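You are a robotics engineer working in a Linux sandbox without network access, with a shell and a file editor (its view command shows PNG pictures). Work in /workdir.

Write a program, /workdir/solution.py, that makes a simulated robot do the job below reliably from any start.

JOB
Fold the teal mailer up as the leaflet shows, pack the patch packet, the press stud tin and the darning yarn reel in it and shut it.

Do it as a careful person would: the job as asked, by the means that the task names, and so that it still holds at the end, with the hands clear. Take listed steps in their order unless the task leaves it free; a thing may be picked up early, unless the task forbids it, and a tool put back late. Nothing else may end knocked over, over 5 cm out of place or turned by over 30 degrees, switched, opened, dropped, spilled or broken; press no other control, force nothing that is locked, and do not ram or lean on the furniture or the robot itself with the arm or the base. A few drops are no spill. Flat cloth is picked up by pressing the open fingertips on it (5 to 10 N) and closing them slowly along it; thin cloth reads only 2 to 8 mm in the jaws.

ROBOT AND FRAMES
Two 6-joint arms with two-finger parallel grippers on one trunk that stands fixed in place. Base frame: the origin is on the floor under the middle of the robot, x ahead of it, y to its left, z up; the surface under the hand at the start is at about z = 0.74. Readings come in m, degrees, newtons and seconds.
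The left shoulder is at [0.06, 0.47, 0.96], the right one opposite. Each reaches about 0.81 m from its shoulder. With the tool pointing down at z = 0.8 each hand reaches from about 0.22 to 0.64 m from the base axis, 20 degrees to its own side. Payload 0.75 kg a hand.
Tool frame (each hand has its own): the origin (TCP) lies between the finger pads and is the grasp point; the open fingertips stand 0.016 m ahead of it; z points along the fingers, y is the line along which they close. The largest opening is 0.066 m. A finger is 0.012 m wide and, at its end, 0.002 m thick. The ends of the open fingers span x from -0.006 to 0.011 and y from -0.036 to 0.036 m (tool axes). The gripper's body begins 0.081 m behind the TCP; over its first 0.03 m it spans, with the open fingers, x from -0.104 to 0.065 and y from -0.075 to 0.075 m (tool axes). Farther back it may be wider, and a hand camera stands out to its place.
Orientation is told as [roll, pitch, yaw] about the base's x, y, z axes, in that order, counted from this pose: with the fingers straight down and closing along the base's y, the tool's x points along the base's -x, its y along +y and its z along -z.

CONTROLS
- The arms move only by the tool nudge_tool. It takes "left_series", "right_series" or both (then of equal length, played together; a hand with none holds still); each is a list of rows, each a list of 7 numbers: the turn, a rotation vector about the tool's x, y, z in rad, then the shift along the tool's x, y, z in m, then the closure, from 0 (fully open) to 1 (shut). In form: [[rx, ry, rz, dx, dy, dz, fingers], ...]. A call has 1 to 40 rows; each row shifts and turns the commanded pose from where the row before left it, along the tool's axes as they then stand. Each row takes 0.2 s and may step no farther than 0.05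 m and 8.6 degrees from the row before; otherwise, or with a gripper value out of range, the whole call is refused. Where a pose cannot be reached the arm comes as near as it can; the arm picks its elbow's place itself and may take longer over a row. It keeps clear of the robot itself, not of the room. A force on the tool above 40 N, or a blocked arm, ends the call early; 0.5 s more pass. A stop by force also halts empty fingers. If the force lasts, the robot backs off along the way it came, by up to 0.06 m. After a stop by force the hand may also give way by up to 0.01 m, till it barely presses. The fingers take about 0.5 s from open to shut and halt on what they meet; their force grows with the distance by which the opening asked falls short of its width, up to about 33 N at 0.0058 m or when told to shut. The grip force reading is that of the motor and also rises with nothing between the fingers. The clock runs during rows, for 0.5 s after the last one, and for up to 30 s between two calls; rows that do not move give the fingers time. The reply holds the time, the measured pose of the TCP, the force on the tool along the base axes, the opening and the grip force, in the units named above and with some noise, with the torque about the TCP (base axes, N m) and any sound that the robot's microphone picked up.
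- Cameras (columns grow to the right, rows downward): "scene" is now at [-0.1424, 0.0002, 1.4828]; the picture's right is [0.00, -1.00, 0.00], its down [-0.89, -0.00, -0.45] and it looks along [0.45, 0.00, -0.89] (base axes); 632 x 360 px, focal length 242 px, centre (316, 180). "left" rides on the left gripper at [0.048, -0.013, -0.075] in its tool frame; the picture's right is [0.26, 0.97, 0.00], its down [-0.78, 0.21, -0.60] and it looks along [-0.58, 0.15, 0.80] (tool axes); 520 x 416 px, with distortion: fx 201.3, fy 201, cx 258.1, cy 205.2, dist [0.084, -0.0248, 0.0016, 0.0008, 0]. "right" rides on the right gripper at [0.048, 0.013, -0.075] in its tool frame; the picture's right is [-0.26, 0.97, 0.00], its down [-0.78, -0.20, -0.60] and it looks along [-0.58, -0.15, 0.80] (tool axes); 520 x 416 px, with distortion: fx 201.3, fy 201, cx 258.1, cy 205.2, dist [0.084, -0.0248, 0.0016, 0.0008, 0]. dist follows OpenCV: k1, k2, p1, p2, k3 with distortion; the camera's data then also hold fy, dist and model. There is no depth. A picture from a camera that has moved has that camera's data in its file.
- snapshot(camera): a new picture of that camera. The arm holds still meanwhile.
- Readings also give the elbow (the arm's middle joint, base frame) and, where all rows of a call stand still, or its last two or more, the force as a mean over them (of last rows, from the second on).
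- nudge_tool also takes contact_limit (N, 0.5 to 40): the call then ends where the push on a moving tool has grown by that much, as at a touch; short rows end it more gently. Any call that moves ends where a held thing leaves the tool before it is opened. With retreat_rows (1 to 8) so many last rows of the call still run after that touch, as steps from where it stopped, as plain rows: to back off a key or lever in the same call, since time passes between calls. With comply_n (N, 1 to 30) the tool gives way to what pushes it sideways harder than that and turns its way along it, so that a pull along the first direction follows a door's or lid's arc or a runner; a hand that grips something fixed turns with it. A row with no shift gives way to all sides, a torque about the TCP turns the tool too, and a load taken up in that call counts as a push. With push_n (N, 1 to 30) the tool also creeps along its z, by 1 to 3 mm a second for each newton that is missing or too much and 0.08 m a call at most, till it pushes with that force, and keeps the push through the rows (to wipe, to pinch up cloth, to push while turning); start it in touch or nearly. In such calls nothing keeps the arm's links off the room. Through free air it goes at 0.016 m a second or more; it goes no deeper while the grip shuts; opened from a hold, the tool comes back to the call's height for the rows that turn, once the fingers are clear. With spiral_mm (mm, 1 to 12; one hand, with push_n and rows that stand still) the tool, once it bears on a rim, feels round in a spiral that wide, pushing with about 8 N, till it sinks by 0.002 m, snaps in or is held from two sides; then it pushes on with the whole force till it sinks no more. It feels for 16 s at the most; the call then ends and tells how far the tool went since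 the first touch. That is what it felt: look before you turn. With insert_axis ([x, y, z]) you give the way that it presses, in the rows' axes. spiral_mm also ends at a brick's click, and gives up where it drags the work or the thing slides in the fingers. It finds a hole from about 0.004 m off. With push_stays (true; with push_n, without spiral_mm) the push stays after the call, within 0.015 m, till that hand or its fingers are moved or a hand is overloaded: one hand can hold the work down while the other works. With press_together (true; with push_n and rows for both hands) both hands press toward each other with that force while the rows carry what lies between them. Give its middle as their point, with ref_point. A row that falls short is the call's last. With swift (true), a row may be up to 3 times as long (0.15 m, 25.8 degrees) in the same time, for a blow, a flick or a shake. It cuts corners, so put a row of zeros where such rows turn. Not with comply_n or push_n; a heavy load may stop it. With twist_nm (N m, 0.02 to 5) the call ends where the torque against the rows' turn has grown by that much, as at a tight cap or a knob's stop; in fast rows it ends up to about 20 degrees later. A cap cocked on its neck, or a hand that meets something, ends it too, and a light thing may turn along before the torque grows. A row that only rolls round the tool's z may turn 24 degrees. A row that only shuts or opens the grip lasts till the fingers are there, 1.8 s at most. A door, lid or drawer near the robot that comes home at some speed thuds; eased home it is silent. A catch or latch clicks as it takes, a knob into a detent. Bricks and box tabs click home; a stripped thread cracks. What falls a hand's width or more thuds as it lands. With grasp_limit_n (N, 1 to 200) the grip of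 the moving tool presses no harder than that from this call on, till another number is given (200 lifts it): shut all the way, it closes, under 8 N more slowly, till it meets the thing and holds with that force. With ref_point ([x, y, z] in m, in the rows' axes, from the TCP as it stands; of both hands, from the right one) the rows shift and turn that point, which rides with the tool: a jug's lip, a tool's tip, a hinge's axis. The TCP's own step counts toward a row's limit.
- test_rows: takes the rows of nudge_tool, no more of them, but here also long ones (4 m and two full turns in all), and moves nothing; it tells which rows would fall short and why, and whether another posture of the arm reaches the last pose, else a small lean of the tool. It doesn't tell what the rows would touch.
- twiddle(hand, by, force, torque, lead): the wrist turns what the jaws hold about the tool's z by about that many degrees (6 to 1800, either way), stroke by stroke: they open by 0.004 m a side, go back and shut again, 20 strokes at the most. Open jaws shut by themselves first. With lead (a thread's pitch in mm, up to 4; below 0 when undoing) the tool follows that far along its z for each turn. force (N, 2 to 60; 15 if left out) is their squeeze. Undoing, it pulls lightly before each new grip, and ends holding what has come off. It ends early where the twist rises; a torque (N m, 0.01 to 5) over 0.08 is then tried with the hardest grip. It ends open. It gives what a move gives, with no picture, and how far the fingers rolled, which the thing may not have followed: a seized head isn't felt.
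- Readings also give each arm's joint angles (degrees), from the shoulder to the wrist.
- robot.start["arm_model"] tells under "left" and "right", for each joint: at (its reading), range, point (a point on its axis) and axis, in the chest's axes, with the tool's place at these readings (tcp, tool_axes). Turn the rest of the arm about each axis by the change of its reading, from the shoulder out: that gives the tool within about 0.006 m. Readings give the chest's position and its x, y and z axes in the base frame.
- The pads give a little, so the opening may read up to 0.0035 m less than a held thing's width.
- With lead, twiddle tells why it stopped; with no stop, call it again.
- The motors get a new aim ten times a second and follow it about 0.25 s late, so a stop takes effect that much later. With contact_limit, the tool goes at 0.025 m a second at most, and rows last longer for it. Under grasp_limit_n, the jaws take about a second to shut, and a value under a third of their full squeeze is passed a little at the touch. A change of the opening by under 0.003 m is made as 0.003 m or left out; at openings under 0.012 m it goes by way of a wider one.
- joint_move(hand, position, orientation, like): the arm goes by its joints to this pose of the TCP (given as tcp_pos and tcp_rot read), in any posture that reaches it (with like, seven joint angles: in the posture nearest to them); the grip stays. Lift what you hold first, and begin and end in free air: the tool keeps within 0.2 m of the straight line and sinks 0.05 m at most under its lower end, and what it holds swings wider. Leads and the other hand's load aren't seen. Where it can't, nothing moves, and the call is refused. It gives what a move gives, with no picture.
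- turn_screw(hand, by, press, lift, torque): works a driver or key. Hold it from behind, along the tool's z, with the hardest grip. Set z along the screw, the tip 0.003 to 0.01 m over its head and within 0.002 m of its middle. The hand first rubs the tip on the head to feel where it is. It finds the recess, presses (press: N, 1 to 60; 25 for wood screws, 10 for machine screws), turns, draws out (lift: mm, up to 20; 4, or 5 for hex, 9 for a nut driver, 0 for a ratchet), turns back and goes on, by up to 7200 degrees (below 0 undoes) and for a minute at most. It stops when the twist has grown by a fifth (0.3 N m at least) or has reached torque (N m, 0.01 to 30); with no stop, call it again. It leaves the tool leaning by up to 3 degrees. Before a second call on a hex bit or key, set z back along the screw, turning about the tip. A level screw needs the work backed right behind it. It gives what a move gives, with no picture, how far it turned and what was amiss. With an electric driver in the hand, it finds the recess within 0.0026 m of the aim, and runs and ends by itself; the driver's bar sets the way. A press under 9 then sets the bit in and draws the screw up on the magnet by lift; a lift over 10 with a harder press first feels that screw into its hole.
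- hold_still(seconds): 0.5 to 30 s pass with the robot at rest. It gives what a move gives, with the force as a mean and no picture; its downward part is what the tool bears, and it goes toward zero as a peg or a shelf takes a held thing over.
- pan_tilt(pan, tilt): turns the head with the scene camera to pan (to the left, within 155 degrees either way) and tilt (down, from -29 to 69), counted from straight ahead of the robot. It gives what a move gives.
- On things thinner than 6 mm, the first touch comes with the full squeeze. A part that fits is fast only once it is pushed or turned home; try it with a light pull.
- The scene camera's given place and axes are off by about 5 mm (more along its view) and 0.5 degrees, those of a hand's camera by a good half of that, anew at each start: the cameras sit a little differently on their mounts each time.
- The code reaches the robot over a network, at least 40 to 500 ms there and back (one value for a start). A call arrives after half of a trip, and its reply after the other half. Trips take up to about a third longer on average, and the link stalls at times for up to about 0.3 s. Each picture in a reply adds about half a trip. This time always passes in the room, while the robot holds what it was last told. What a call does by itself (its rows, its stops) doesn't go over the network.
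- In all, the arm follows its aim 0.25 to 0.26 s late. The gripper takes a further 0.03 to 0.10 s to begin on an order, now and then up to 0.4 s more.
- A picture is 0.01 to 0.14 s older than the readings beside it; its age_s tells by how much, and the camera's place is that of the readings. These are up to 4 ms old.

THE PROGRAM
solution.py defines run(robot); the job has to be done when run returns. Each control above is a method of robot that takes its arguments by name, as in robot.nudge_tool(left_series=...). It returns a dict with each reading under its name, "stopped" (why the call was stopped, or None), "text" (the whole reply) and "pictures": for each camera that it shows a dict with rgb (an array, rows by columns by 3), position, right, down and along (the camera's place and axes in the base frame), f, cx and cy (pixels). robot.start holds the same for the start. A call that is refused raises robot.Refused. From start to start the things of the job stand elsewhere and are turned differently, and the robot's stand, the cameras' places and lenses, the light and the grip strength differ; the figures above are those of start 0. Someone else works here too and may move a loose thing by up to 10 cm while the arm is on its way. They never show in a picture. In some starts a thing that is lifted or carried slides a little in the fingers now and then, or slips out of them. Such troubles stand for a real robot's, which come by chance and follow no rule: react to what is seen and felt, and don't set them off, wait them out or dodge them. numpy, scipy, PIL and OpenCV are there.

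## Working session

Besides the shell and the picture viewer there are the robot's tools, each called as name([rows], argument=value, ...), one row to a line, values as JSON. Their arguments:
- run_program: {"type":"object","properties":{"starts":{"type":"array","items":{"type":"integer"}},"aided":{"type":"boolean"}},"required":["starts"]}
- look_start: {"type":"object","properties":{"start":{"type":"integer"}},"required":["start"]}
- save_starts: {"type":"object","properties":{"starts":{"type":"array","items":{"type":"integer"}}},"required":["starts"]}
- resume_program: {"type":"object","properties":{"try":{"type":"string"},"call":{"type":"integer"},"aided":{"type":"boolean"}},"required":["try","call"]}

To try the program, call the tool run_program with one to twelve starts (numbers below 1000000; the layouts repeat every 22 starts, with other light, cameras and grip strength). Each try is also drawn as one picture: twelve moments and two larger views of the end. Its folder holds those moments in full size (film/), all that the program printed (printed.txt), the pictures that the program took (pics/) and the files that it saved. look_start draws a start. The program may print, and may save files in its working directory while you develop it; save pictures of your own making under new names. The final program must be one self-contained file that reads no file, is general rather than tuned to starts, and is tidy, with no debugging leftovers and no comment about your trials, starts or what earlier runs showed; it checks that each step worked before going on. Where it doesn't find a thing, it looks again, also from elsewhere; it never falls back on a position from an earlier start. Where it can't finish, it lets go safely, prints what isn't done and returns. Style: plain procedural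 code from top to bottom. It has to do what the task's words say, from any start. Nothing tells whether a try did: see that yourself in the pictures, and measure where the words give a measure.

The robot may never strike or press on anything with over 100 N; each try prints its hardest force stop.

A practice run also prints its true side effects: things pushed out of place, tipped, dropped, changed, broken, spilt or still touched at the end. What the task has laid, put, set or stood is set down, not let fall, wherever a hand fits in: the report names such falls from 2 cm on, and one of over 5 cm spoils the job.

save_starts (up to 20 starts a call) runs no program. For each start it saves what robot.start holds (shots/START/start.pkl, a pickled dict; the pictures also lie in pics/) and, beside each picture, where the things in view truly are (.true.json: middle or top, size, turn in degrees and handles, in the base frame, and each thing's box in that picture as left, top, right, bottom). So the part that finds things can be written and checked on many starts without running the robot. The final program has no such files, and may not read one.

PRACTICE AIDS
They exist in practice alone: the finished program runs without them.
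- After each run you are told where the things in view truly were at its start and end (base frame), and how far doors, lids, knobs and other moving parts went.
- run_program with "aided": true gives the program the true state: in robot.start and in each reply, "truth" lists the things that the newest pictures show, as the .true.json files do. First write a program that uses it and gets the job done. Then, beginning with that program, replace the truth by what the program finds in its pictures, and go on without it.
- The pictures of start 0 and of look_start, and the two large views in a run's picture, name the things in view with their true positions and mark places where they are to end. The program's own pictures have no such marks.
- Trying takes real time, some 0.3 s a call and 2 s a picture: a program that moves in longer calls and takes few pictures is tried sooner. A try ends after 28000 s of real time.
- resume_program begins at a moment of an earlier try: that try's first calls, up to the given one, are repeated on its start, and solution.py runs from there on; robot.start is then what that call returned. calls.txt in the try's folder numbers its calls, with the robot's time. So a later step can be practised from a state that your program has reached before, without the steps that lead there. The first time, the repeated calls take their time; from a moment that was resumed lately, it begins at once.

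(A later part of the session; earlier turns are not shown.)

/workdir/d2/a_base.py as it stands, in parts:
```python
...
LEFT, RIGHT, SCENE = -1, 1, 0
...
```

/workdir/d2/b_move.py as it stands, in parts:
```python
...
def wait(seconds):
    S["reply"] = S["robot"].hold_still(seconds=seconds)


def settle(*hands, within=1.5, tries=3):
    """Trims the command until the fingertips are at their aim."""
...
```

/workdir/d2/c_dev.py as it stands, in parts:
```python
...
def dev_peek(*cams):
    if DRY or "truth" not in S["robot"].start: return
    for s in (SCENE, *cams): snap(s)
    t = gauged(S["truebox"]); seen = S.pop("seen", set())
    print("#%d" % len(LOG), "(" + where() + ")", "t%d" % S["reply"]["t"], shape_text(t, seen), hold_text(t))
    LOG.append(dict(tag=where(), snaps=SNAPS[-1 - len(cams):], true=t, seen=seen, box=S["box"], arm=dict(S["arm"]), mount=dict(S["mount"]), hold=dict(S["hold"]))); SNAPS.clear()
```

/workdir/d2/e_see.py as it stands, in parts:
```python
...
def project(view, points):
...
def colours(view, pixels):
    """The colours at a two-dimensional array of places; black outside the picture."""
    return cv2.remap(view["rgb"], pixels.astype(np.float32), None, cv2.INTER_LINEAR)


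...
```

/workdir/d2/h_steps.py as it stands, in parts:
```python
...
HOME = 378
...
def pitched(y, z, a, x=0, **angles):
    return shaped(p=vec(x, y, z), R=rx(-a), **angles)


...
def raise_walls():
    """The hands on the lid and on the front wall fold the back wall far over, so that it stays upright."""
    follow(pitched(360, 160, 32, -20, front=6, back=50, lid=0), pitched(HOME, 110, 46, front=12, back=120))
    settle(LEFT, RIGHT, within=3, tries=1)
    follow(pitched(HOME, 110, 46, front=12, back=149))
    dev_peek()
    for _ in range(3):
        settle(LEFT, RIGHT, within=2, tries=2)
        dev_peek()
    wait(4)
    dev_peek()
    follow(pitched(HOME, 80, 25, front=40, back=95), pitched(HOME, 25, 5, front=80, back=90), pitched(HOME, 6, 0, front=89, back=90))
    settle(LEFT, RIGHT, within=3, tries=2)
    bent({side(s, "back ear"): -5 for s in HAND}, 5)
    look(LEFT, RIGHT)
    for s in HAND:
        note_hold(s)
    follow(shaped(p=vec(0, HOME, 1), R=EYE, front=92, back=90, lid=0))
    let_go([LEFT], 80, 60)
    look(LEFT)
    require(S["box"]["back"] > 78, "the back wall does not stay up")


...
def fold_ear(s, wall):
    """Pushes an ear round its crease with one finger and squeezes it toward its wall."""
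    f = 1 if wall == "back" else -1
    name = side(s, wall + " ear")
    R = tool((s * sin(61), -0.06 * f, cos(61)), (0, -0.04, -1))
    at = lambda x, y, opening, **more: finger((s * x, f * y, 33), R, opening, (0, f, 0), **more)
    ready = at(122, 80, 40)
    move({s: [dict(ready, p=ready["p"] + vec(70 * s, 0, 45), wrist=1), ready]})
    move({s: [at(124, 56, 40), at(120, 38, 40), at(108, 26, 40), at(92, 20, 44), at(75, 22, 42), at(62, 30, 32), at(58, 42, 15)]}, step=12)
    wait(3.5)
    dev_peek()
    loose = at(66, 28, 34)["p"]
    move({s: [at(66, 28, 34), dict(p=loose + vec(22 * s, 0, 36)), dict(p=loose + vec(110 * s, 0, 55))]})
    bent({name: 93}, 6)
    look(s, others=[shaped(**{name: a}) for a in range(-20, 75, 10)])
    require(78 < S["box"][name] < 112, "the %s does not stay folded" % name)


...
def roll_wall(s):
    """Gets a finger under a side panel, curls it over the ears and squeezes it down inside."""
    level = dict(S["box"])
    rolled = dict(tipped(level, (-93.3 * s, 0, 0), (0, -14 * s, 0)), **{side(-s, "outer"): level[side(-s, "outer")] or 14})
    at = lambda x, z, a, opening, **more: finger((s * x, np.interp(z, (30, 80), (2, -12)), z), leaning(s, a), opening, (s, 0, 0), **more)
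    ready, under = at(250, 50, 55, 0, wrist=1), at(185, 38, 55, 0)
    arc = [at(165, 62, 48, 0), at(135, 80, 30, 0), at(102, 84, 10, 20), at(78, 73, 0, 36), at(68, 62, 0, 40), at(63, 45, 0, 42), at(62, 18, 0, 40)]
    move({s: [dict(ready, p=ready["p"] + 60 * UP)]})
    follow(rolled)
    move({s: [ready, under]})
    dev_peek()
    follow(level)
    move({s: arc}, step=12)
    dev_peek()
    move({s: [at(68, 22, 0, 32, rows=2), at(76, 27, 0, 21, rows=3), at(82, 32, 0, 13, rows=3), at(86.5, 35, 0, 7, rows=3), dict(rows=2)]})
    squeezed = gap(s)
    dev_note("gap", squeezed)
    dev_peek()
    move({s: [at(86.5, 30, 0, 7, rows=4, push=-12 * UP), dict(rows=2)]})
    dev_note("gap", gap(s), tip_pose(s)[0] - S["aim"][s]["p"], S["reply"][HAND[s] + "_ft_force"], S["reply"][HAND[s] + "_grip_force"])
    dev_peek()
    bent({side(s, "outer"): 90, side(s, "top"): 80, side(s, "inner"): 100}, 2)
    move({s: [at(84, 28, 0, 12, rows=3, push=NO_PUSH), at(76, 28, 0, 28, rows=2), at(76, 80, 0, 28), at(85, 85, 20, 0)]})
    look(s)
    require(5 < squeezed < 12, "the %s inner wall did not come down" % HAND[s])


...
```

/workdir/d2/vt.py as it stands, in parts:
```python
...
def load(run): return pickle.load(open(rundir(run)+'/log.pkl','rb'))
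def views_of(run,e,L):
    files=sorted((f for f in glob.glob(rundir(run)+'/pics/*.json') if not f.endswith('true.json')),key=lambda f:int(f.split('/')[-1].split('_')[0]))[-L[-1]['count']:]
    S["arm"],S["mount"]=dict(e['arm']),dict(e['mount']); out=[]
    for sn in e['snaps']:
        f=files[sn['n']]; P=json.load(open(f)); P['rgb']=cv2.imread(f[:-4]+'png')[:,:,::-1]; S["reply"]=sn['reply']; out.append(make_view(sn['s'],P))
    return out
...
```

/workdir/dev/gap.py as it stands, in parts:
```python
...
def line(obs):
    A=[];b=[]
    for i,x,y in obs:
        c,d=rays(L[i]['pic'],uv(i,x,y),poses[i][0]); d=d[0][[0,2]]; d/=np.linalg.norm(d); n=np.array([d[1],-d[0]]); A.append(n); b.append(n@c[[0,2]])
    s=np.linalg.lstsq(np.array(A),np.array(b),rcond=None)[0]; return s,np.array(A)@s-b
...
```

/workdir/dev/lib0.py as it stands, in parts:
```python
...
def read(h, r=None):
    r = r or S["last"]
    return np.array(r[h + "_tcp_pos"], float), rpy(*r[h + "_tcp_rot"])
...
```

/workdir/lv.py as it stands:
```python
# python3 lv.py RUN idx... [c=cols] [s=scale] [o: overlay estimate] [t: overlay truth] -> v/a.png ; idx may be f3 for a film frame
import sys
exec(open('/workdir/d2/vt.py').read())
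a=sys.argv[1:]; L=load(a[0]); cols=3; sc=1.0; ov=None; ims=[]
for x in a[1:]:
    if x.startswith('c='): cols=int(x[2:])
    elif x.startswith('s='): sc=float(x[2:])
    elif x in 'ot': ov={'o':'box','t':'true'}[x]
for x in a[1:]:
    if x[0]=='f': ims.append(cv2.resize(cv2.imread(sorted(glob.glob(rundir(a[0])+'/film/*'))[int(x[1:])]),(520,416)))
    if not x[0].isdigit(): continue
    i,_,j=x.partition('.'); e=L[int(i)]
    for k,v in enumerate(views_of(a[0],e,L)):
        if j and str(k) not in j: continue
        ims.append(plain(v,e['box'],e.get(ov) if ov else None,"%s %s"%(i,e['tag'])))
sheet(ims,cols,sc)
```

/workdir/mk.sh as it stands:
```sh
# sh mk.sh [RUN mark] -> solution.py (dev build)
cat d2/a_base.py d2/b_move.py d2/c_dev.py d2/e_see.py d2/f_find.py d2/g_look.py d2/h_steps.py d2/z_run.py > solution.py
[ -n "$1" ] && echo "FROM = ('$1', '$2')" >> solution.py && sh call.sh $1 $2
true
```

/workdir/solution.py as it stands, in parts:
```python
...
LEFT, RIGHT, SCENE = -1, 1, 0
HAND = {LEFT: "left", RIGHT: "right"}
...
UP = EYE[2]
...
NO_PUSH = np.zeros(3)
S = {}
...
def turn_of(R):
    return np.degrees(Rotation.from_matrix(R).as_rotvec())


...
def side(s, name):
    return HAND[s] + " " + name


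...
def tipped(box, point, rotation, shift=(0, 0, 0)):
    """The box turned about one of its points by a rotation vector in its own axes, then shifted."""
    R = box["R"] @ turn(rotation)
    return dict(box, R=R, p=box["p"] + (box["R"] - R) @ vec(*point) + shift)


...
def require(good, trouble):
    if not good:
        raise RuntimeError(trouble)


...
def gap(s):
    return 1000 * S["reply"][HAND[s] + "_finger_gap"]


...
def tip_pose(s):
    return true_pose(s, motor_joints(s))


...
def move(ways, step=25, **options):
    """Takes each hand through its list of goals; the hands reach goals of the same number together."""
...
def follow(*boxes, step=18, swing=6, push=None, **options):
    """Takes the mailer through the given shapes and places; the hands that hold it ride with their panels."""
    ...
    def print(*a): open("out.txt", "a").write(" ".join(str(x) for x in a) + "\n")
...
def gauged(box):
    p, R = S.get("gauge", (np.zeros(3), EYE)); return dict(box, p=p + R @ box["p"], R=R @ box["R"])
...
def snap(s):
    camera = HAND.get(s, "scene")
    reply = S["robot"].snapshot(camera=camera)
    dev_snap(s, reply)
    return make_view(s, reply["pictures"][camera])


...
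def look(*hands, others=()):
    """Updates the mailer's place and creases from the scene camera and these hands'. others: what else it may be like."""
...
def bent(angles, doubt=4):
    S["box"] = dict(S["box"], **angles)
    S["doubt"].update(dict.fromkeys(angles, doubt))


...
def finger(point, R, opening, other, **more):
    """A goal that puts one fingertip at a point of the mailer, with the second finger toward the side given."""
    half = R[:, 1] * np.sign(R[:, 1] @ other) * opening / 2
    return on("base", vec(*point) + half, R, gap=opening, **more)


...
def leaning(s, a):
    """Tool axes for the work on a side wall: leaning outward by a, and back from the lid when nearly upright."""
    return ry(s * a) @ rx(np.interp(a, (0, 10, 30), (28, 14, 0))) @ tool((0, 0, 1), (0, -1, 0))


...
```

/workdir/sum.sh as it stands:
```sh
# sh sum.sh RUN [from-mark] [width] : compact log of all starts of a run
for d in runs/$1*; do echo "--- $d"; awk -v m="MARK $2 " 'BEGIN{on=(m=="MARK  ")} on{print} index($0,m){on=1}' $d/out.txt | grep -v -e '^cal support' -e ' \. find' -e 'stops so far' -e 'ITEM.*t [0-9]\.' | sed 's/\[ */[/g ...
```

```bash
cd /workdir && sh sum.sh 040_start6 "" 300 | head -40; python3 lv.py 040_start6 1 2 3 4 c=3 s=0.9
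```

```text
--- runs/040_start6
#0 (roll_wall) t323 p [-5.2 377.7 22.2] r [-0.3 -13.4 -0.1] front=88 back=79 lid=6? Lfe=89 Rfe=94 Lbe=91 Rbe=88 Louter=13 | L dp [0 -1 1] dr [-2 -1 0] err [0 0 0] F [4 1 5]
#1 (roll_wall) t329 p [-4.4 379.7 0.3] r [0 0 1.3] front=89 back=80 lid=6? Lfe=89 Rfe=93 Lbe=91 Rbe=90 Router=89 Rtop=71 Rinner=81 | L dp [0 -1 1] dr [-2 1 0] err [0 1 -1] F [-7 -4 4]
 gap 8.8
#2 (roll_wall) t333 p [-0.4 378.2 1.9] r [0.1 -0.8 0.3] front=89 back=81 lid=6? Lfe=89 Rfe=90 Lbe=90 Rbe=90 Router=90 Rtop=66 Rinner=114 | L dp [0 -1 1] dr [-2 0 1] err [3 0 0] F [-4 -3 6]
 gap 8.5 [2.2 -3.2 -4.4] [-7.2, -11.1, 15.7] 10.5
#3 (roll_wall) t335 p [-1.2 378 0.6] r [-0.1 0.2 -0.1] front=89 back=82 lid=6? Lfe=89 Rfe=90 Lbe=90 Rbe=90 Router=90 Rtop=66 Rinner=114 | L dp [1 -1 1] dr [-1 0 0] err [3 0 0] F [-4 -3 3]
#4 roll_wall t339 p [-0.1 378.1 0.6] r [-0.2 -0.2 -0.2] front=89 back=82 lid=6? Lfe=89 Rfe=90 Lbe=90 Rbe=88 Router=51 Rtop=37 Rinner=65 ERR [-0.6 0.8 1 ] [-0.3 0.5 0.3] Rfe+4 Rbe+5 Router+39 Rtop+43 Rinner+35 n 203
#5 (lock_wall) t343 p [-0.5 378.8 0.4] r [0.2 0.2 0 ] front=88 back=82 lid=6 Lfe=89 Rfe=90 Lbe=90 Rbe=97 Router=56 Rtop=32 Rinner=86 | L dp [1 -1 1] dr [-2 0 0] err [3 1 0] F [0 -2 2]
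 click False
#6 lock_wall t345 p [-0.3 378.8 0.2] r [0 0 0.3] front=88 back=83 lid=6? Lfe=89 Lbe=90 Router=42 Rtop=37 Rinner=65 ERR [-0.3 0.8 1.5] [-0.6 0.2 -0.1] Router+47 Rtop+47 Rinner+30 n 257
== MARK rwall t 345.1
#7 pinch<swap t349 p [-0.4 378.9 0.2] r [0 0 0.3] front=89 back=83 lid=6? Lfe=89 Lbe=90 Router=42 Rtop=37 Rinner=65 ERR [-0.1 0.6 1 ] [-0.4 0.2 -0.1] Router+47 Rtop+47 Rinner+30 n 224
#8 pinch<swap t359 p [2.1 378.3 1.9] r [1.9 0 -2.3] front=92 back=85 lid=6 Lfe=89 Lbe=90 Rbe=110 Router=54 Rtop=29 ERR [-0.8 0.8 -0.2] [-2.5 0.5 0.2] front-3 Rbe-20 Router+36 Rtop+55 Rinner+4 n 178
#9 square_up<swap t367 p [-4.4 381.7 1.2] r [0.1 0.6 4.5] front=85 back=84 lid=6 Lfe=86 Lbe=90 Rbe=97 Router=52 Rtop=36 Rinner=85 ERR [0.2 -1 1.5] [-1.1 -0.2 -0.5] front+4 Lfe+4 Rbe-7 Router+38 Rtop+48 Rinner+10 n 204
== MARK swap2 t 367.0
#10 (roll_wall) t373 p [-4.4 380 23.1] r [-0.8 14.2 8 ] front=86 back=85 lid=6? Lfe=86? Lbe=90 Rbe=96 Louter=2 Router=52 Rtop=38 Rinner=83 | R dp [0 -2 1] dr [-4 4 0] err [1 -1 -1] F [1 -4 7]
#11 (roll_wall) t380 p [-7.7 382.6 0.2] r [0.3 0.1 7.4] front=86 back=85 lid=6? Lfe=90 Lbe=90 Rbe=96? Louter=90 Router=52 Ltop=97 Rtop=38? Linner=48 Rinner=83 | R dp [-1 -2 0] dr [-4 3 0] err [-1 1 -1] F [6 -5 6]
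 gap 9.0
#12 (roll_wall) t383 p [-10.4 381.6 2.2] r [0.6 1.1 7.7] front=87 back=86 lid=6? Lfe=90 Lbe=90 Rbe=96? Louter=90 Router=51 Ltop=70 Rtop=38? Linner=110 Rinner=82 | R dp [-1 -2 1] dr [-4 4 0] err [-3 1 0] F [5 -4 7]
 gap 9.0 [-4.7 -2.6 -6.6] [-2.9, 5.4, 11.5] 12.4
#13 (roll_wall) t385 p [-9.8 380.6 0.3] r [0 0 8.4] front=86 back=86 lid=6? Lfe=90 Lbe=90 Rbe=96? Louter=90 Router=51 Ltop=73 Rtop=38? Linner=107 Rinner=85 | R dp [-1 -2 1] dr [-3 4 0] err [-2 0 -1] F [3 -2 6]
#14 roll_wall t389 p [-10 381.1 0.4] r [0.2 0.1 8.1] front=86 back=86 lid=7 Lfe=90 Lbe=90 Louter=90 Router=51 Ltop=75 Rtop=38? Linner=104 Rinner=85 ERR [1.1 0.6 1 ] [-0.3 -0.8 -1.6] Lbe+3 Router+39 Ltop+5 Linner-4 Rinner+10 n 161
 >> heard: click, click
#15 (lock_wall) t393 p [-10 381 0.3] r [0 0 8.1] front=86 back=86 lid=7 Lfe=89 Lbe=90? Louter=89 Router=51 Ltop=90 Rtop=38? Linner=89 Rinner=85 | R dp [-1 -2 1] dr [-3 3 0] err [-3 1 -1] F [1 -2 4]
 click True
#16 lock_wall t394 p [-10.5 380.8 0.3] r [0 0.1 8.2] front=87 back=87 lid=7 Router=51 Ltop=91 Rtop=38? Linner=89 Rinner=85 ERR [0.5 0 1.4] [-0.8 -0.2 -0.3] Router+39 Ltop-7 Linner+6 Rinner+10 n 287
== MARK lwall t 394.9
#17 put_down t403 p [-9 380.5 -0.1] r [0.1 -0.1 8.5] front=87 back=87 lid=7 Router=45 Ltop=91 Rtop=38? Linner=89? Rinner=65 ERR [0 2.4 0.1] [-0.2 0.1 0 ] Router+45 Ltop-7 Rinner+30 n 192
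== MARK tray t 403.0
 patch packet gap 43.0 yaw 17.0
#18 (pick_up) t417 p [-9.1 380.5 0 ] r [0.1 -0.1 8.5] front=87 back=88 lid=7 Router=45 Ltop=91 Rtop=38? Linner=89? Rinner=65 
 ITEM patch packet [-195.3 331.9 84 ] 9.0 1 t 421.8
#19 pack t421 p [-9.2 380.4 0 ] r [0 0 8.5] front=87 back=88 lid=7 Router=45? Ltop=91 Rtop=38? Linner=89? Rinner=65 ERR [1.2 2 0.1] [-0.1 -0.1 0.1] Ltop-7 Rinner+30 n 251
 ITEM patch packet [-49.3 380.8 12 ] 9.0 0 t 426.6
#20 (set_down) t426 p [-10.1 380.3 0 ] r [0 0 8.1] front=87 back=88 lid=7 Router=45 Ltop=91 Rtop=38? Linner=89? Rinner=65 
#21 pack t431 p [-14.5 378.2 0 ] r [0.1 0 7.1] front=87 back=88 lid=7 Router=45 Ltop=91 Rtop=38? Linner=89? Rinner=65 ERR [0.4 1.7 0.1] [-0.1 0.1 0.1] Router+45 Ltop-7 Rinner+30 n 273
== MARK packet t 431.7
 press stud tin gap 46.5 yaw -45.0
 ITEM press stud tin [307.7 378.4 10 ] -125.0 0 t 444.2
```

```bash
cd /workdir && sh sum.sh 040_start6 packet 260 | tail -22; python3 - <<'EOF'
exec(open('/workdir/d2/vt.py').read())
L=load('039_start13'); e=L[4]; V=views_of('039_start13',e,L)
ims=[]
for v in V[1:]:
    box=e['box']
    for s in (-1,1):
        X,Y=np.meshgrid(np.arange(70,230,0.25)*s,np.arange(-55,55,0.25)); P=np.stack([X,Y,0*X+2.8],-1)@box['R'].T+box['p']
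        im=colours(v,project(v,P)).astype(np.uint8)[...,::-1].copy()
        for x in (84,86.6,89,93.3,213.7,218): cv2.line(im,(int((x-70)*4),0),(int((x-70)*4),25),(0,0,255))
        if s==v['s']: ims.append(im)
cv2.imwrite('/workdir/v/b.png',np.hstack(ims))
EOF
```

```text
 ITEM press stud tin [9.8 395.7 13 ] -79.0 0 t 502.1
 ITEM darning yarn reel [-23.3 356.8 18 ] -123.0 0 t 502.1
#32 (crease_wings) t502 p [-28.8 371.9 0.1] r [0.1 0 0.6] front=88? back=82 lid=12 Rfe=83? Lwing=65 Rwing=27 Router=40 Rtop=38 Rinner=68 | L dp [1 1 1] dr [1 -2 1] err [-6 8 0] F [-18 -2 3] | R dp [0 1 -2] dr [1 -20 -1] err [-2 -1 0] F [17 -11 5]
 ITEM patch packet [-58.3 376.8 12 ] 6.0 0 t 508.0
 ITEM press stud tin [20.8 401.7 13 ] -73.0 0 t 508.0
 ITEM darning yarn reel [-9.3 358.8 19 ] -116.0 0 t 508.0
#33 (crease_wings) t508 p [-16.1 374.4 0.7] r [-0.6 0 7.1] front=88? back=85 lid=9 Rfe=83? Router=43 Rtop=43 Rinner=76 | L dp [0 1 2] dr [0 -1 1] err [0 0 0] F [-17 -6 2] | R dp [-1 1 1] dr [1 0 -1] err [-3 0 0] F [10 -6 4]
 ITEM darning yarn reel [-8.3 361.8 18 ] -116.0 0 t 513.9
#34 (crease_wings) t513 p [-14.8 376.7 0.6] r [-0.2 -0.3 7.2] front=89 back=87 lid=8 Rfe=85 Router=43? Rtop=43 Rinner=77 | L dp [1 1 1] dr [0 -1 1] err [1 -1 0] F [9 7 -5] | R dp [0 1 2] dr [-1 0 -1] err [-3 1 0] F [14 -6 3]
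#35 crease_wings t518 p [-14.5 378.5 0.3] r [-0.2 -0.1 6.8] front=89 back=88 lid=6 Rfe=85 Lwing=60 Rwing=60 Router=43? Rtop=43 Rinner=77 ERR [0.6 1.9 -0.2] [0.4 0 0 ] Rfe+5 Rtop+41 Linner-3 Rinner+18 n 278
== MARK creased t 518.8
#36 (squeeze_wings) t528 p [-14.1 379.9 0.3] r [-0.1 -0.2 6.8] front=89? back=88 lid=6 Rfe=85? Lwing=129 Rwing=129 Router=43? Rtop=43 Rinner=76 
#37 (squeeze_wings) t534 p [-14.2 379.6 0.7] r [-0.4 -0.3 7.4] front=89? back=88 lid=5 Rfe=85? Lwing=162 Rwing=162 Router=43? Rtop=37 Rinner=65 
 ITEM patch packet [-57.3 389.8 12 ] 6.0 0 t 536.4
 ITEM press stud tin [20.8 414.7 13 ] -74.0 0 t 536.4
 ITEM darning yarn reel [-9.3 372.8 18 ] -117.0 0 t 536.4
#38 squeeze_wings t536 p [-15.7 388.9 0.1] r [0.2 0 7.4] front=88 back=88 lid=6 Rfe=85 Lwing=94 Rwing=96 Router=48 Rtop=37 Rinner=64 ERR [0.3 1.8 0.1] [-0.5 -0.1 -0.1] Rfe+5 Router+42 Rtop+47 Linner-3 Rinner+30 n 293
== MARK wings t 536.4
 >> right hand out of reach, approached as far as the arm can: row 12 (row 12: joint 2 at its end (1 is at the shoulder); short by 0.02 m and 0.0 degrees)
TROUBLE tuck a move was cut short
#39 (run) t541 p [-15.7 388.9 0.2] r [0.2 0 7.4] front=88 back=88 lid=6 Rfe=85 Lwing=94 Rwing=96 Router=48 Rtop=37 Rinner=64 
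== MARK trouble t 541.8
```

View /workdir/v/a.png

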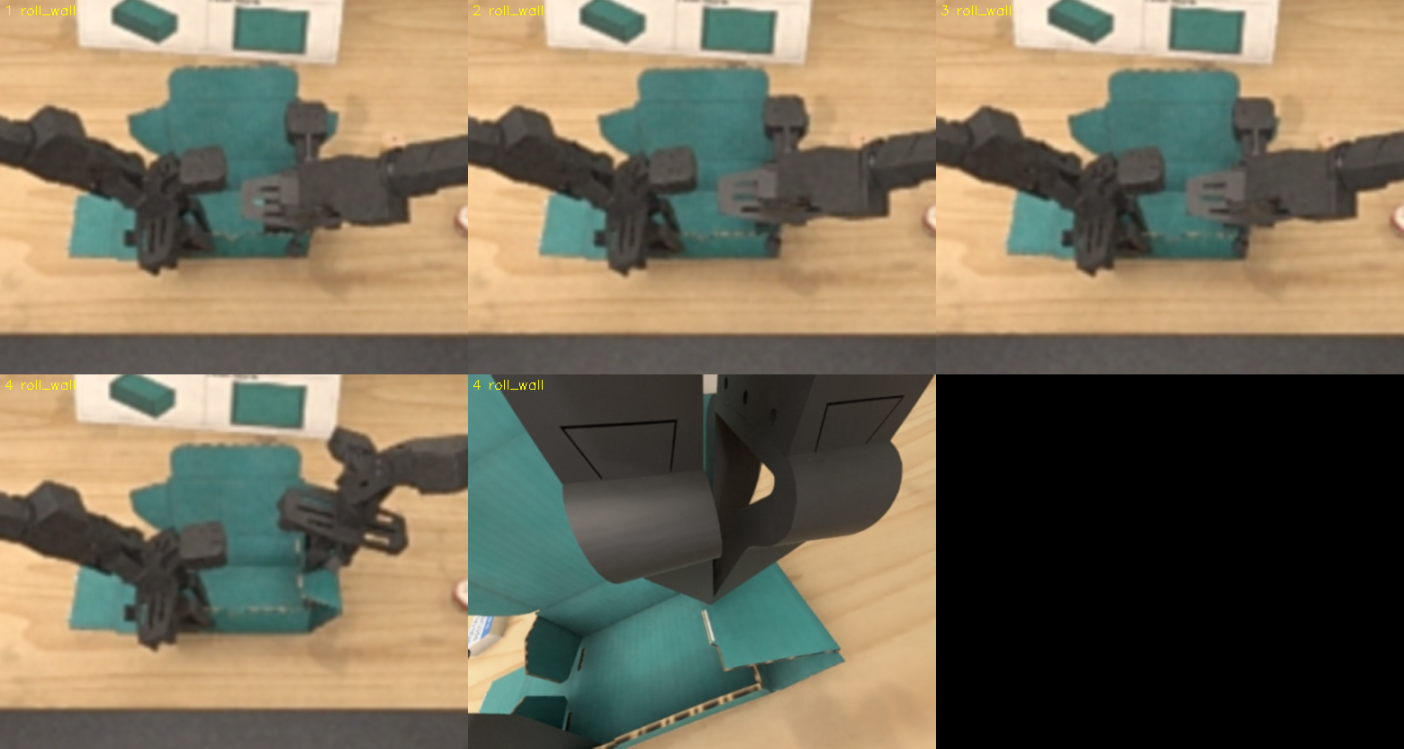

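View /workdir/v/b.png

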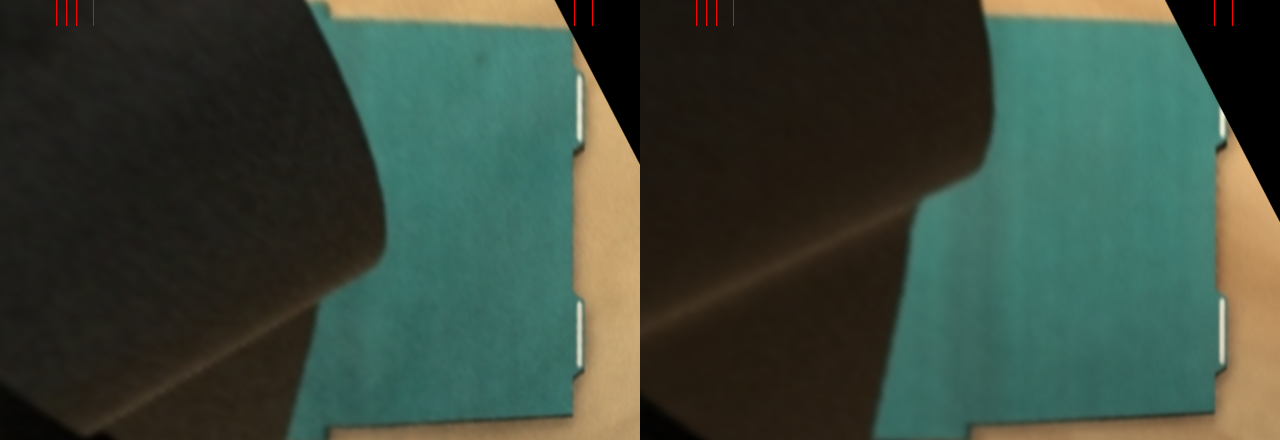

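```bash
cd /workdir && cat > d2/x1.py <<'EOF'

def roll_wall(s):
    level = dict(S["box"])
    rolled = dict(tipped(level, (-93.3 * s, 0, 0), (0, -14 * s, 0)), **{side(-s, "outer"): level[side(-s, "outer")] or 14})
    at = lambda x, z, a, opening, **more: finger((s * x, np.interp(z, (30, 80), (2, -12)), z), leaning(s, a), opening, (s, 0, 0), **more)
    ready, under = at(250, 50, 55, 0, wrist=1), at(185, 38, 55, 0)
    arc = [at(165, 62, 48, 0), at(135, 80, 30, 0), at(102, 84, 10, 20), at(78, 73, 0, 36), at(68, 62, 0, 40), at(63, 45, 0, 42), at(62, 18, 0, 40)]
    def pk(tag):
        snap(SCENE); snap(s); snap(-s); t = gauged(S["truebox"]); S.pop("seen", 0)
        p = t["R"].T @ (tip_pose(s)[0] - t["p"])
        print(tag, "gap %.1f grip %.1f" % (gap(s), S["reply"][HAND[s] + "_grip_force"]), "tip", p, "box", t["p"], turn_of(t["R"]), [round(t[k], 1) for k in ("front", "back", side(s, "outer"), side(s, "top"), side(s, "inner"))])
    move({s: [dict(ready, p=ready["p"] + 60 * UP)]})
    follow(rolled)
    move({s: [ready, under]})
    follow(level)
    move({s: arc}, step=12)
    pk("arc")
    look(s)
    move({s: [at(68, 22, 0, 30, rows=2), at(74, 26, 0, 22, rows=2), dict(rows=2)]}); pk("22")
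    move({s: [at(80, 31, 0, 15, rows=2), dict(rows=2)]}); pk("15")
    move({s: [at(84, 35, 0, 11, rows=1), dict(rows=3)]}); pk("11")
    move({s: [at(84, 27, 0, 11, rows=4), dict(rows=2)]}); pk("down")
    move({s: [at(84, 19, 0, 11, rows=4), dict(rows=2)]}); pk("down2")
    move({s: [at(87.5, 19, 0, 7, rows=1), dict(rows=4)]}); pk("7")
    move({s: [at(87.5, 15, 0, 7, rows=4, push=-8 * UP), dict(rows=2)]}); pk("down3")
    move({s: [at(78, 15, 0, 17, rows=1, push=NO_PUSH), dict(rows=4)]}); pk("17")
    bent({side(s, "outer"): 90, side(s, "top"): 80, side(s, "inner"): 100}, 2)
    move({s: [at(76, 28, 0, 28, rows=2), at(76, 80, 0, 28), at(85, 85, 20, 0)]})
    pk("free")
    look(s)
    require(False, "end")
EOF
sh mk.sh 039_start6 sq2; cat d2/x1.py >> solution.py
```

```text
236
```

resume_program(try="039_start6", call=236, aided=true)

```text
start 6: the program ran to its end; ended at 356 s after 51 calls; force stops 0; side effects: mk box front is still touched; picture: runs/041_start6/film.png
truly, at the start (base frame, m): teal mailer middle [0.371, -0.022, 0.741], turned -92.0 degrees; patch packet middle [0.523, 0.274, 0.749], turned 18.0 degrees; teal mailer inside top [0.375, -0.022, 0.743], turned -92.0 degrees; press stud tin middle [0.378, -0.311, 0.75], turned -125.0 degrees; darning yarn reel middle [0.505, -0.221, 0.755], turned -123.0 degrees; teal mailer right front ear middle [0.286, -0.133, 0.741], turned to -0.0 degrees (shut 90.0, open 0.0); teal mailer right outer wall middle [0.367, -0.144, 0.741], turned to -0.0 degrees (shut 90.0, open 0.0); teal mailer right wall top middle [0.367, -0.176, 0.741], turned to 0.0 degrees (shut 90.0, open 0.0); teal mailer right inner wall middle [0.366, -0.208, 0.741], turned to 0.0 degrees (shut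 90.0, open 0.0); teal mailer left outer wall middle [0.375, 0.101, 0.741], turned to -0.0 degrees (shut 90.0, open 0.0); teal mailer left front ear middle [0.293, 0.094, 0.741], turned to -0.0 degrees (shut 90.0, open 0.0); teal mailer left wall top middle [0.376, 0.133, 0.741], turned to 0.0 degrees (shut 90.0, open 0.0); teal mailer right back ear middle [0.449, -0.138, 0.741], turned to 0.0 degrees (shut 90.0, open 0.0); teal mailer front wall middle [0.288, -0.019, 0.741], turned to 0.0 degrees (shut 90.0, open 0.0); teal mailer left inner wall middle [0.377, 0.165, 0.741], turned to 0.0 degrees (shut 90.0, open 0.0); teal mailer left back ear middle [0.456, 0.09, 0.741], turned to 0.0 degrees (shut 90.0, open 0.0)
truly, at the end (base frame, m): teal mailer middle [0.381, 0.001, 0.742], turned -90.0 degrees; patch packet middle [0.523, 0.274, 0.749], turned 18.0 degrees; teal mailer inside top [0.385, 0.001, 0.743], turned -90.0 degrees; press stud tin middle [0.378, -0.311, 0.75], turned -125.0 degrees; teal mailer front wall middle [0.326, 0.001, 0.77], turned to 88.8 degrees (shut 90.0, open 0.0); teal mailer right inner wall middle [0.382, -0.102, 0.805], turned to 68.2 degrees (shut 90.0, open 0.0); teal mailer left front ear middle [0.35, 0.091, 0.77], turned to 89.0 degrees (shut 90.0, open 0.0); teal mailer right wall top middle [0.382, -0.128, 0.791], turned to 37.8 degrees (shut 90.0, open 0.0); teal mailer right front ear middle [0.351, -0.089, 0.77], turned to 89.5 degrees (shut 90.0, open 0.0); teal mailer right lid wing middle [0.446, -0.102, 0.852], turned to 0.1 degrees (shut 90.0, open 0.0); teal mailer right outer wall middle [0.382, -0.11, 0.764], turned to 51.6 degrees (shut 90.0, open 0.0); teal mailer left back ear middle [0.415, 0.091, 0.772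], turned to 90.5 degrees (shut 90.0, open 0.0); teal mailer left outer wall middle [0.38, 0.124, 0.742], turned to 0.7 degrees (shut 90.0, open 0.0); teal mailer lid middle [0.446, 0.002, 0.851], turned to 6.4 degrees (shut 90.0, open 0.0); teal mailer back wall middle [0.439, 0.002, 0.77], turned to 81.5 degrees (shut 90.0, open 0.0); teal mailer left wall top middle [0.38, 0.156, 0.742], turned to 0.1 degrees (shut 90.0, open 0.0)
truly, parts that move: teal mailer right front ear turns from 90 (shut) to 0 (open) degrees: -0 at the start, -0 to 94.1 on the way, 89.5 at the end; teal mailer right outer wall turns from 90 (shut) to 0 (open) degrees: -0 at the start, -0 to 90.3 on the way, 51.6 at the end; teal mailer right wall top turns from 90 (shut) to 0 (open) degrees: 0 at the start, 0 to 71 on the way, 37.8 at the end; teal mailer right inner wall turns from 90 (shut) to 0 (open) degrees: 0 at the start, 0 to 116.1 on the way, 68.2 at the end; teal mailer left outer wall turns from 90 (shut) to 0 (open) degrees: -0 at the start, -0 to 13.6 on the way, 0.7 at the end; teal mailer left front ear turns from 90 (shut) to 0 (open) degrees: -0 at the start, -0 to 89.2 on the way, 89 at the end; teal mailer left wall top turns from 90 (shut) to 0 (open) degrees: 0 at the start, 0 to 0.1 on the way, 0.1 at the end; teal mailer right back ear turns from 90 (shut) to 0 (open) degrees: 0 at the start, 0 to 89.5 on the way, 89.2 at the end
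```

```bash
cd /workdir && sh sum.sh 041 "" 260
```

```text
--- runs/041_start6
arc gap 40.5 grip 0.1 tip [80.7 -0.3 19.1] box [-4.7 380.1 0.3] [0 0 1.5] [88.8, 80.3, 88.3, 71.0, 81.3]
#0 roll_wall t329 p [-4.6 380.1 0.3] r [0 0 1.5] front=89 back=80 lid=6 Lfe=89 Rfe=93 Lbe=91? Rbe=89? Router=88 Rtop=71 Rinner=81 ERR [0.1 0.2 1.1] [-0.6 0.4 0.3] Router-89 Rtop-71 Rinner-81 n 162
22 gap 22.0 grip 1.6 tip [83.4 2 25 ] box [-3.2 379.6 0.5] [-0.2 0 1 ] [88.7, 80.4, 88.9, 66.9, 95.8]
15 gap 14.7 grip 2.3 tip [86.6 1.9 25.1] box [-1.8 379.6 1.3] [0.1 -0.5 0.7] [88.7, 80.7, 89.4, 67.0, 105.0]
11 gap 11.8 grip 2.2 tip [88 3.4 30.9] box [-0.5 379 1.9] [0.1 -0.9 0.4] [88.9, 81.1, 89.8, 64.4, 111.0]
down gap 11.8 grip 2.2 tip [88.5 5.3 28.1] box [-2.8 380.6 0.3] [-0.2 0 1.4] [88.4, 81.4, 89.9, 64.1, 111.5]
down2 gap 12.0 grip 2.5 tip [88.2 5.9 22 ] box [-3.4 381.1 0.3] [-0.1 0 1.6] [88.4, 81.4, 90.0, 64.0, 112.0]
7 gap 8.5 grip 15.8 tip [89.6 6.1 21.8] box [-2.3 379.7 0.2] [0.1 0 1 ] [88.5, 81.6, 90.2, 64.7, 115.1]
down3 gap 8.5 grip 16.5 tip [89.8 6.6 21.5] box [-2.3 379.4 0.3] [0 0 0.9] [88.6, 81.6, 90.2, 65.4, 114.4]
17 gap 16.3 grip 0.4 tip [86.6 1.4 12.4] box [-2.7 380.7 0.1] [0.1 -0.1 1.1] [88.6, 81.6, 89.6, 61.8, 109.8]
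free gap 0.0 grip 17.3 tip [81.3 -7.1 86.2] box [-1.5 379.8 0.2] [0 -0.1 0.4] [88.8, 81.5, 51.6, 37.8, 68.2]
#1 roll_wall t354 p [-1.5 379.8 0.2] r [0 -0.1 0.4] front=89 back=82 lid=6 Lfe=89 Rfe=90 Lbe=90 Rbe=89? Router=52 Rtop=38 Rinner=68 ERR [-0.4 0.8 1.2] [-0.2 0.4 0.1] Rfe+4 Router+38 Rtop+42 Rinner+32 n 198
TROUBLE rwall end
#2 (run) t354 p [-1.5 379.7 0.2] r [-0.1 -0.1 0.3] front=89 back=82 lid=6 Lfe=89 Rfe=90 Lbe=90 Rbe=89? Router=52 Rtop=38 Rinner=68 | L dp [1 -1 1] dr [-2 0 0] err [2 2 0] F [-2 -1 3]
== MARK trouble t 354.2
```

```bash
cd /workdir && cat > ed.py <<'EOF'
def sub(f, a, b, n=1):
    f = '/workdir/d2/' + f; t = open(f).read(); assert t.count(a) >= 1, (f, a); assert n == 0 or t.count(a) == 1, ("ambiguous", f, a); open(f, 'w').write(t.replace(a, b))
def func(f, name, text):
    import re
    f = '/workdir/d2/' + f; t = open(f).read(); m = re.search(r'^def %s\(.*?(?=^\S|\Z)' % name, t, re.S | re.M); assert m, name
    tail = re.search(r'\n*$', m[0])[0]; open(f, 'w').write(t[:m.start()] + text.strip('\n') + tail + t[m.end():])
EOF
python3 - <<'EOF'
exec(open('/workdir/ed.py').read())
sub('h_steps.py', '''    follow(pitched(HOME, 110, 46, front=12, back=149))
    dev_peek()
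    for _ in range(3):
        settle(LEFT, RIGHT, within=2, tries=2)
        dev_peek()
    wait(4)
''', '''    follow(pitched(HOME, 110, 46, front=12, back=149))
    dev_peek()
    follow(pitched(HOME, 110, 46, front=12, back=158))
    dev_peek()
    for _ in range(2):
        settle(LEFT, RIGHT, within=2, tries=1)
        dev_peek()
    wait(4)
''')
sub('h_steps.py', 'at(92, 20, 44), at(75, 22, 42), at(62, 30, 32), at(58, 42, 15)]', 'at(92, 20, 40), at(75, 22, 37), at(62, 30, 28), at(58, 42, 14)]')
sub('h_steps.py', '''    loose = at(66, 28, 34)["p"]
    move({s: [at(66, 28, 34), dict''', '''    loose = at(66, 25, 35)["p"]
    move({s: [at(66, 25, 35), dict''')
sub('h_steps.py', '''    require(5 < squeezed < 12,''', '''    require(S["truebox"][side(s, "outer")] > 80, "dev: wall sprang")
    require(5 < squeezed < 12,''')
sub('h_steps.py', '''    move({s: [at(84, 28, 0, 12, rows=3, push=NO_PUSH), at(76, 28, 0, 28, rows=2), at(76, 80, 0, 28), at(85, 85, 20, 0)]})''',
'''    move({s: [at(84, 24, 0, 12, rows=3, push=NO_PUSH), at(76, 24, 0, 28, rows=2), at(76, 80, 0, 28), at(85, 85, 20, 0)]})''')
EOF
sh mk.sh; python3 d2/dry.py | sed -n 1,40p
```

```text
== cal 2
== room 2
  f26-32 slide_to:998 Lfing=-2(Louter@6) Rfing=-2(Router@6)
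  f33-48 slide_to:1002 Lfing=-3(Ltop@7) Rfing=-3(Router@13)
  f49-54 slide_to:1002 Lfing=-2(Louter@4) Rfing=-3(Router@3)
  f55-63 slide_to:1010 Lfing=-1(Louter@0) Rfing=-1(Router@0)
  f64-91 take_by_lid:1022 Rplat=4
  f92-99 take_by_lid:1025 Rfing=-5(front@7) Rtable=24 Rplat=4
  f105-112 pinch:952 Lfing=0(Lwing@5)
  f113-144 take_by_lid:1030 Rbody=6(cam/base@0) Rplat=4
== lid 39
  f145-156 take_by_front:1039 boxz=-2(front) Lfing=0(Lwing@2) Ljoint=4(q1=63@11)
  f182-189 pinch:952 Rfing=0(Rfe@5)
== both 52
  f190-207 raise_walls:1047 Lfing=0(Lwing@14) Ljoint=4(q1=63@0) Rfing=0(Rfe@11)
  f208-212 raise_walls:1049 Lbody=9(cam/Linner@4) Lfing=0(Lwing@1) Rfing=0(Rfe@0)
  f213-214 raise_walls:1051 Lbody=-0(cam/Linner@1) Lfing=0(Lwing@0) Ljoint=2(q5=-167@1) Rfing=0(Rfe@0)
  f215-229 raise_walls:1058 Lbody=8(cam/Linner@0) Lfing=0(Lwing@9) Rfing=0(Rfe@0)
  f230-230 raise_walls:1064 Lfing=0(Lwing@0) Rfing=0(Rfe@0)
== walls 67
  f241-242 square_up:1073 Rfing=0(Rfe@0)
== sq1 68
  f243-250 fold_ear:1102 Ltable=20
  f251-266 fold_ear:1103 Lbody=3(rail/Lwing@15) Lfing=-8(Lbe@15) Ltable=20
  f267-274 fold_ear:1107 Lbody=6(rail/Lwing@0) Lfing=-6(Lbe@0) Ltable=20
  f275-284 fold_ear:1102 Ltable=21 Ljoint=5(q5=-165@9)
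  f285-300 fold_ear:1103 Lbody=12(cam/Linner@15) Lfing=-3(Lfe@2) Ltable=21 Ljoint=6(q5=-163@0)
  f301-308 fold_ear:1107 Lbody=13(cam/Linner@1) Lfing=-1(Lfe@0) Ltable=21
== lears 86
  f316-318 pinch:950 hands=17(@2)
  f319-324 pinch:952 hands=17(@0) Lfing=0(front@3)
  f325-331 let_go:963 hands=17(@0) Rfing=4(front@0)
== swap1 97
  f340-351 fold_ear:1102 Rtable=20
  f352-367 fold_ear:1103 Rbody=3(rail/Rwing@15) Rfing=-8(Rbe@15) Rtable=20
  f368-375 fold_ear:1107 Rbody=6(rail/Rwing@0) Rfing=-6(Rbe@0) Rtable=20
  f376-385 fold_ear:1102 Rtable=21 Rjoint=5(q5=-165@9)
  f386-401 fold_ear:1103 Rbody=12(cam/Rinner@9) Rfing=-3(Rfe@2) Rtable=21 Rjoint=6(q5=-163@0)
  f402-409 fold_ear:1107 Rbody=12(cam/Rinner@0) Rfing=-1(Rfe@0) Rtable=21
== rears 116
```

```bash
cd /workdir && python3 - <<'EOF'
exec(open('/workdir/ed.py').read())
sub('h_steps.py', 'front=12, back=158))', 'front=12, back=158, lid=-11))')
sub('h_steps.py', 'pitched(HOME, 80, 25, front=40, back=95)', 'pitched(HOME, 80, 25, front=40, back=95, lid=0)')
EOF
sh mk.sh; python3 d2/dry.py | grep raise_walls
```

```text
  f190-207 raise_walls:1047 Lfing=0(Lwing@14) Ljoint=4(q1=63@0) Rfing=0(Rfe@11)
  f208-212 raise_walls:1049 Lbody=9(cam/Linner@4) Lfing=0(Lwing@1) Rfing=0(Rfe@0)
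  f213-213 raise_walls:1051 Lbody=4(cam/Linner@0) Lfing=0(Lwing@0) Rfing=0(Rfe@0)
  f214-226 raise_walls:1058 Lbody=12(cam/Linner@0) Lfing=0(Lwing@8) Rfing=0(Rfe@3)
  f227-228 raise_walls:1064 Lfing=0(Lwing@0) Rfing=0(Rfe@0)
```

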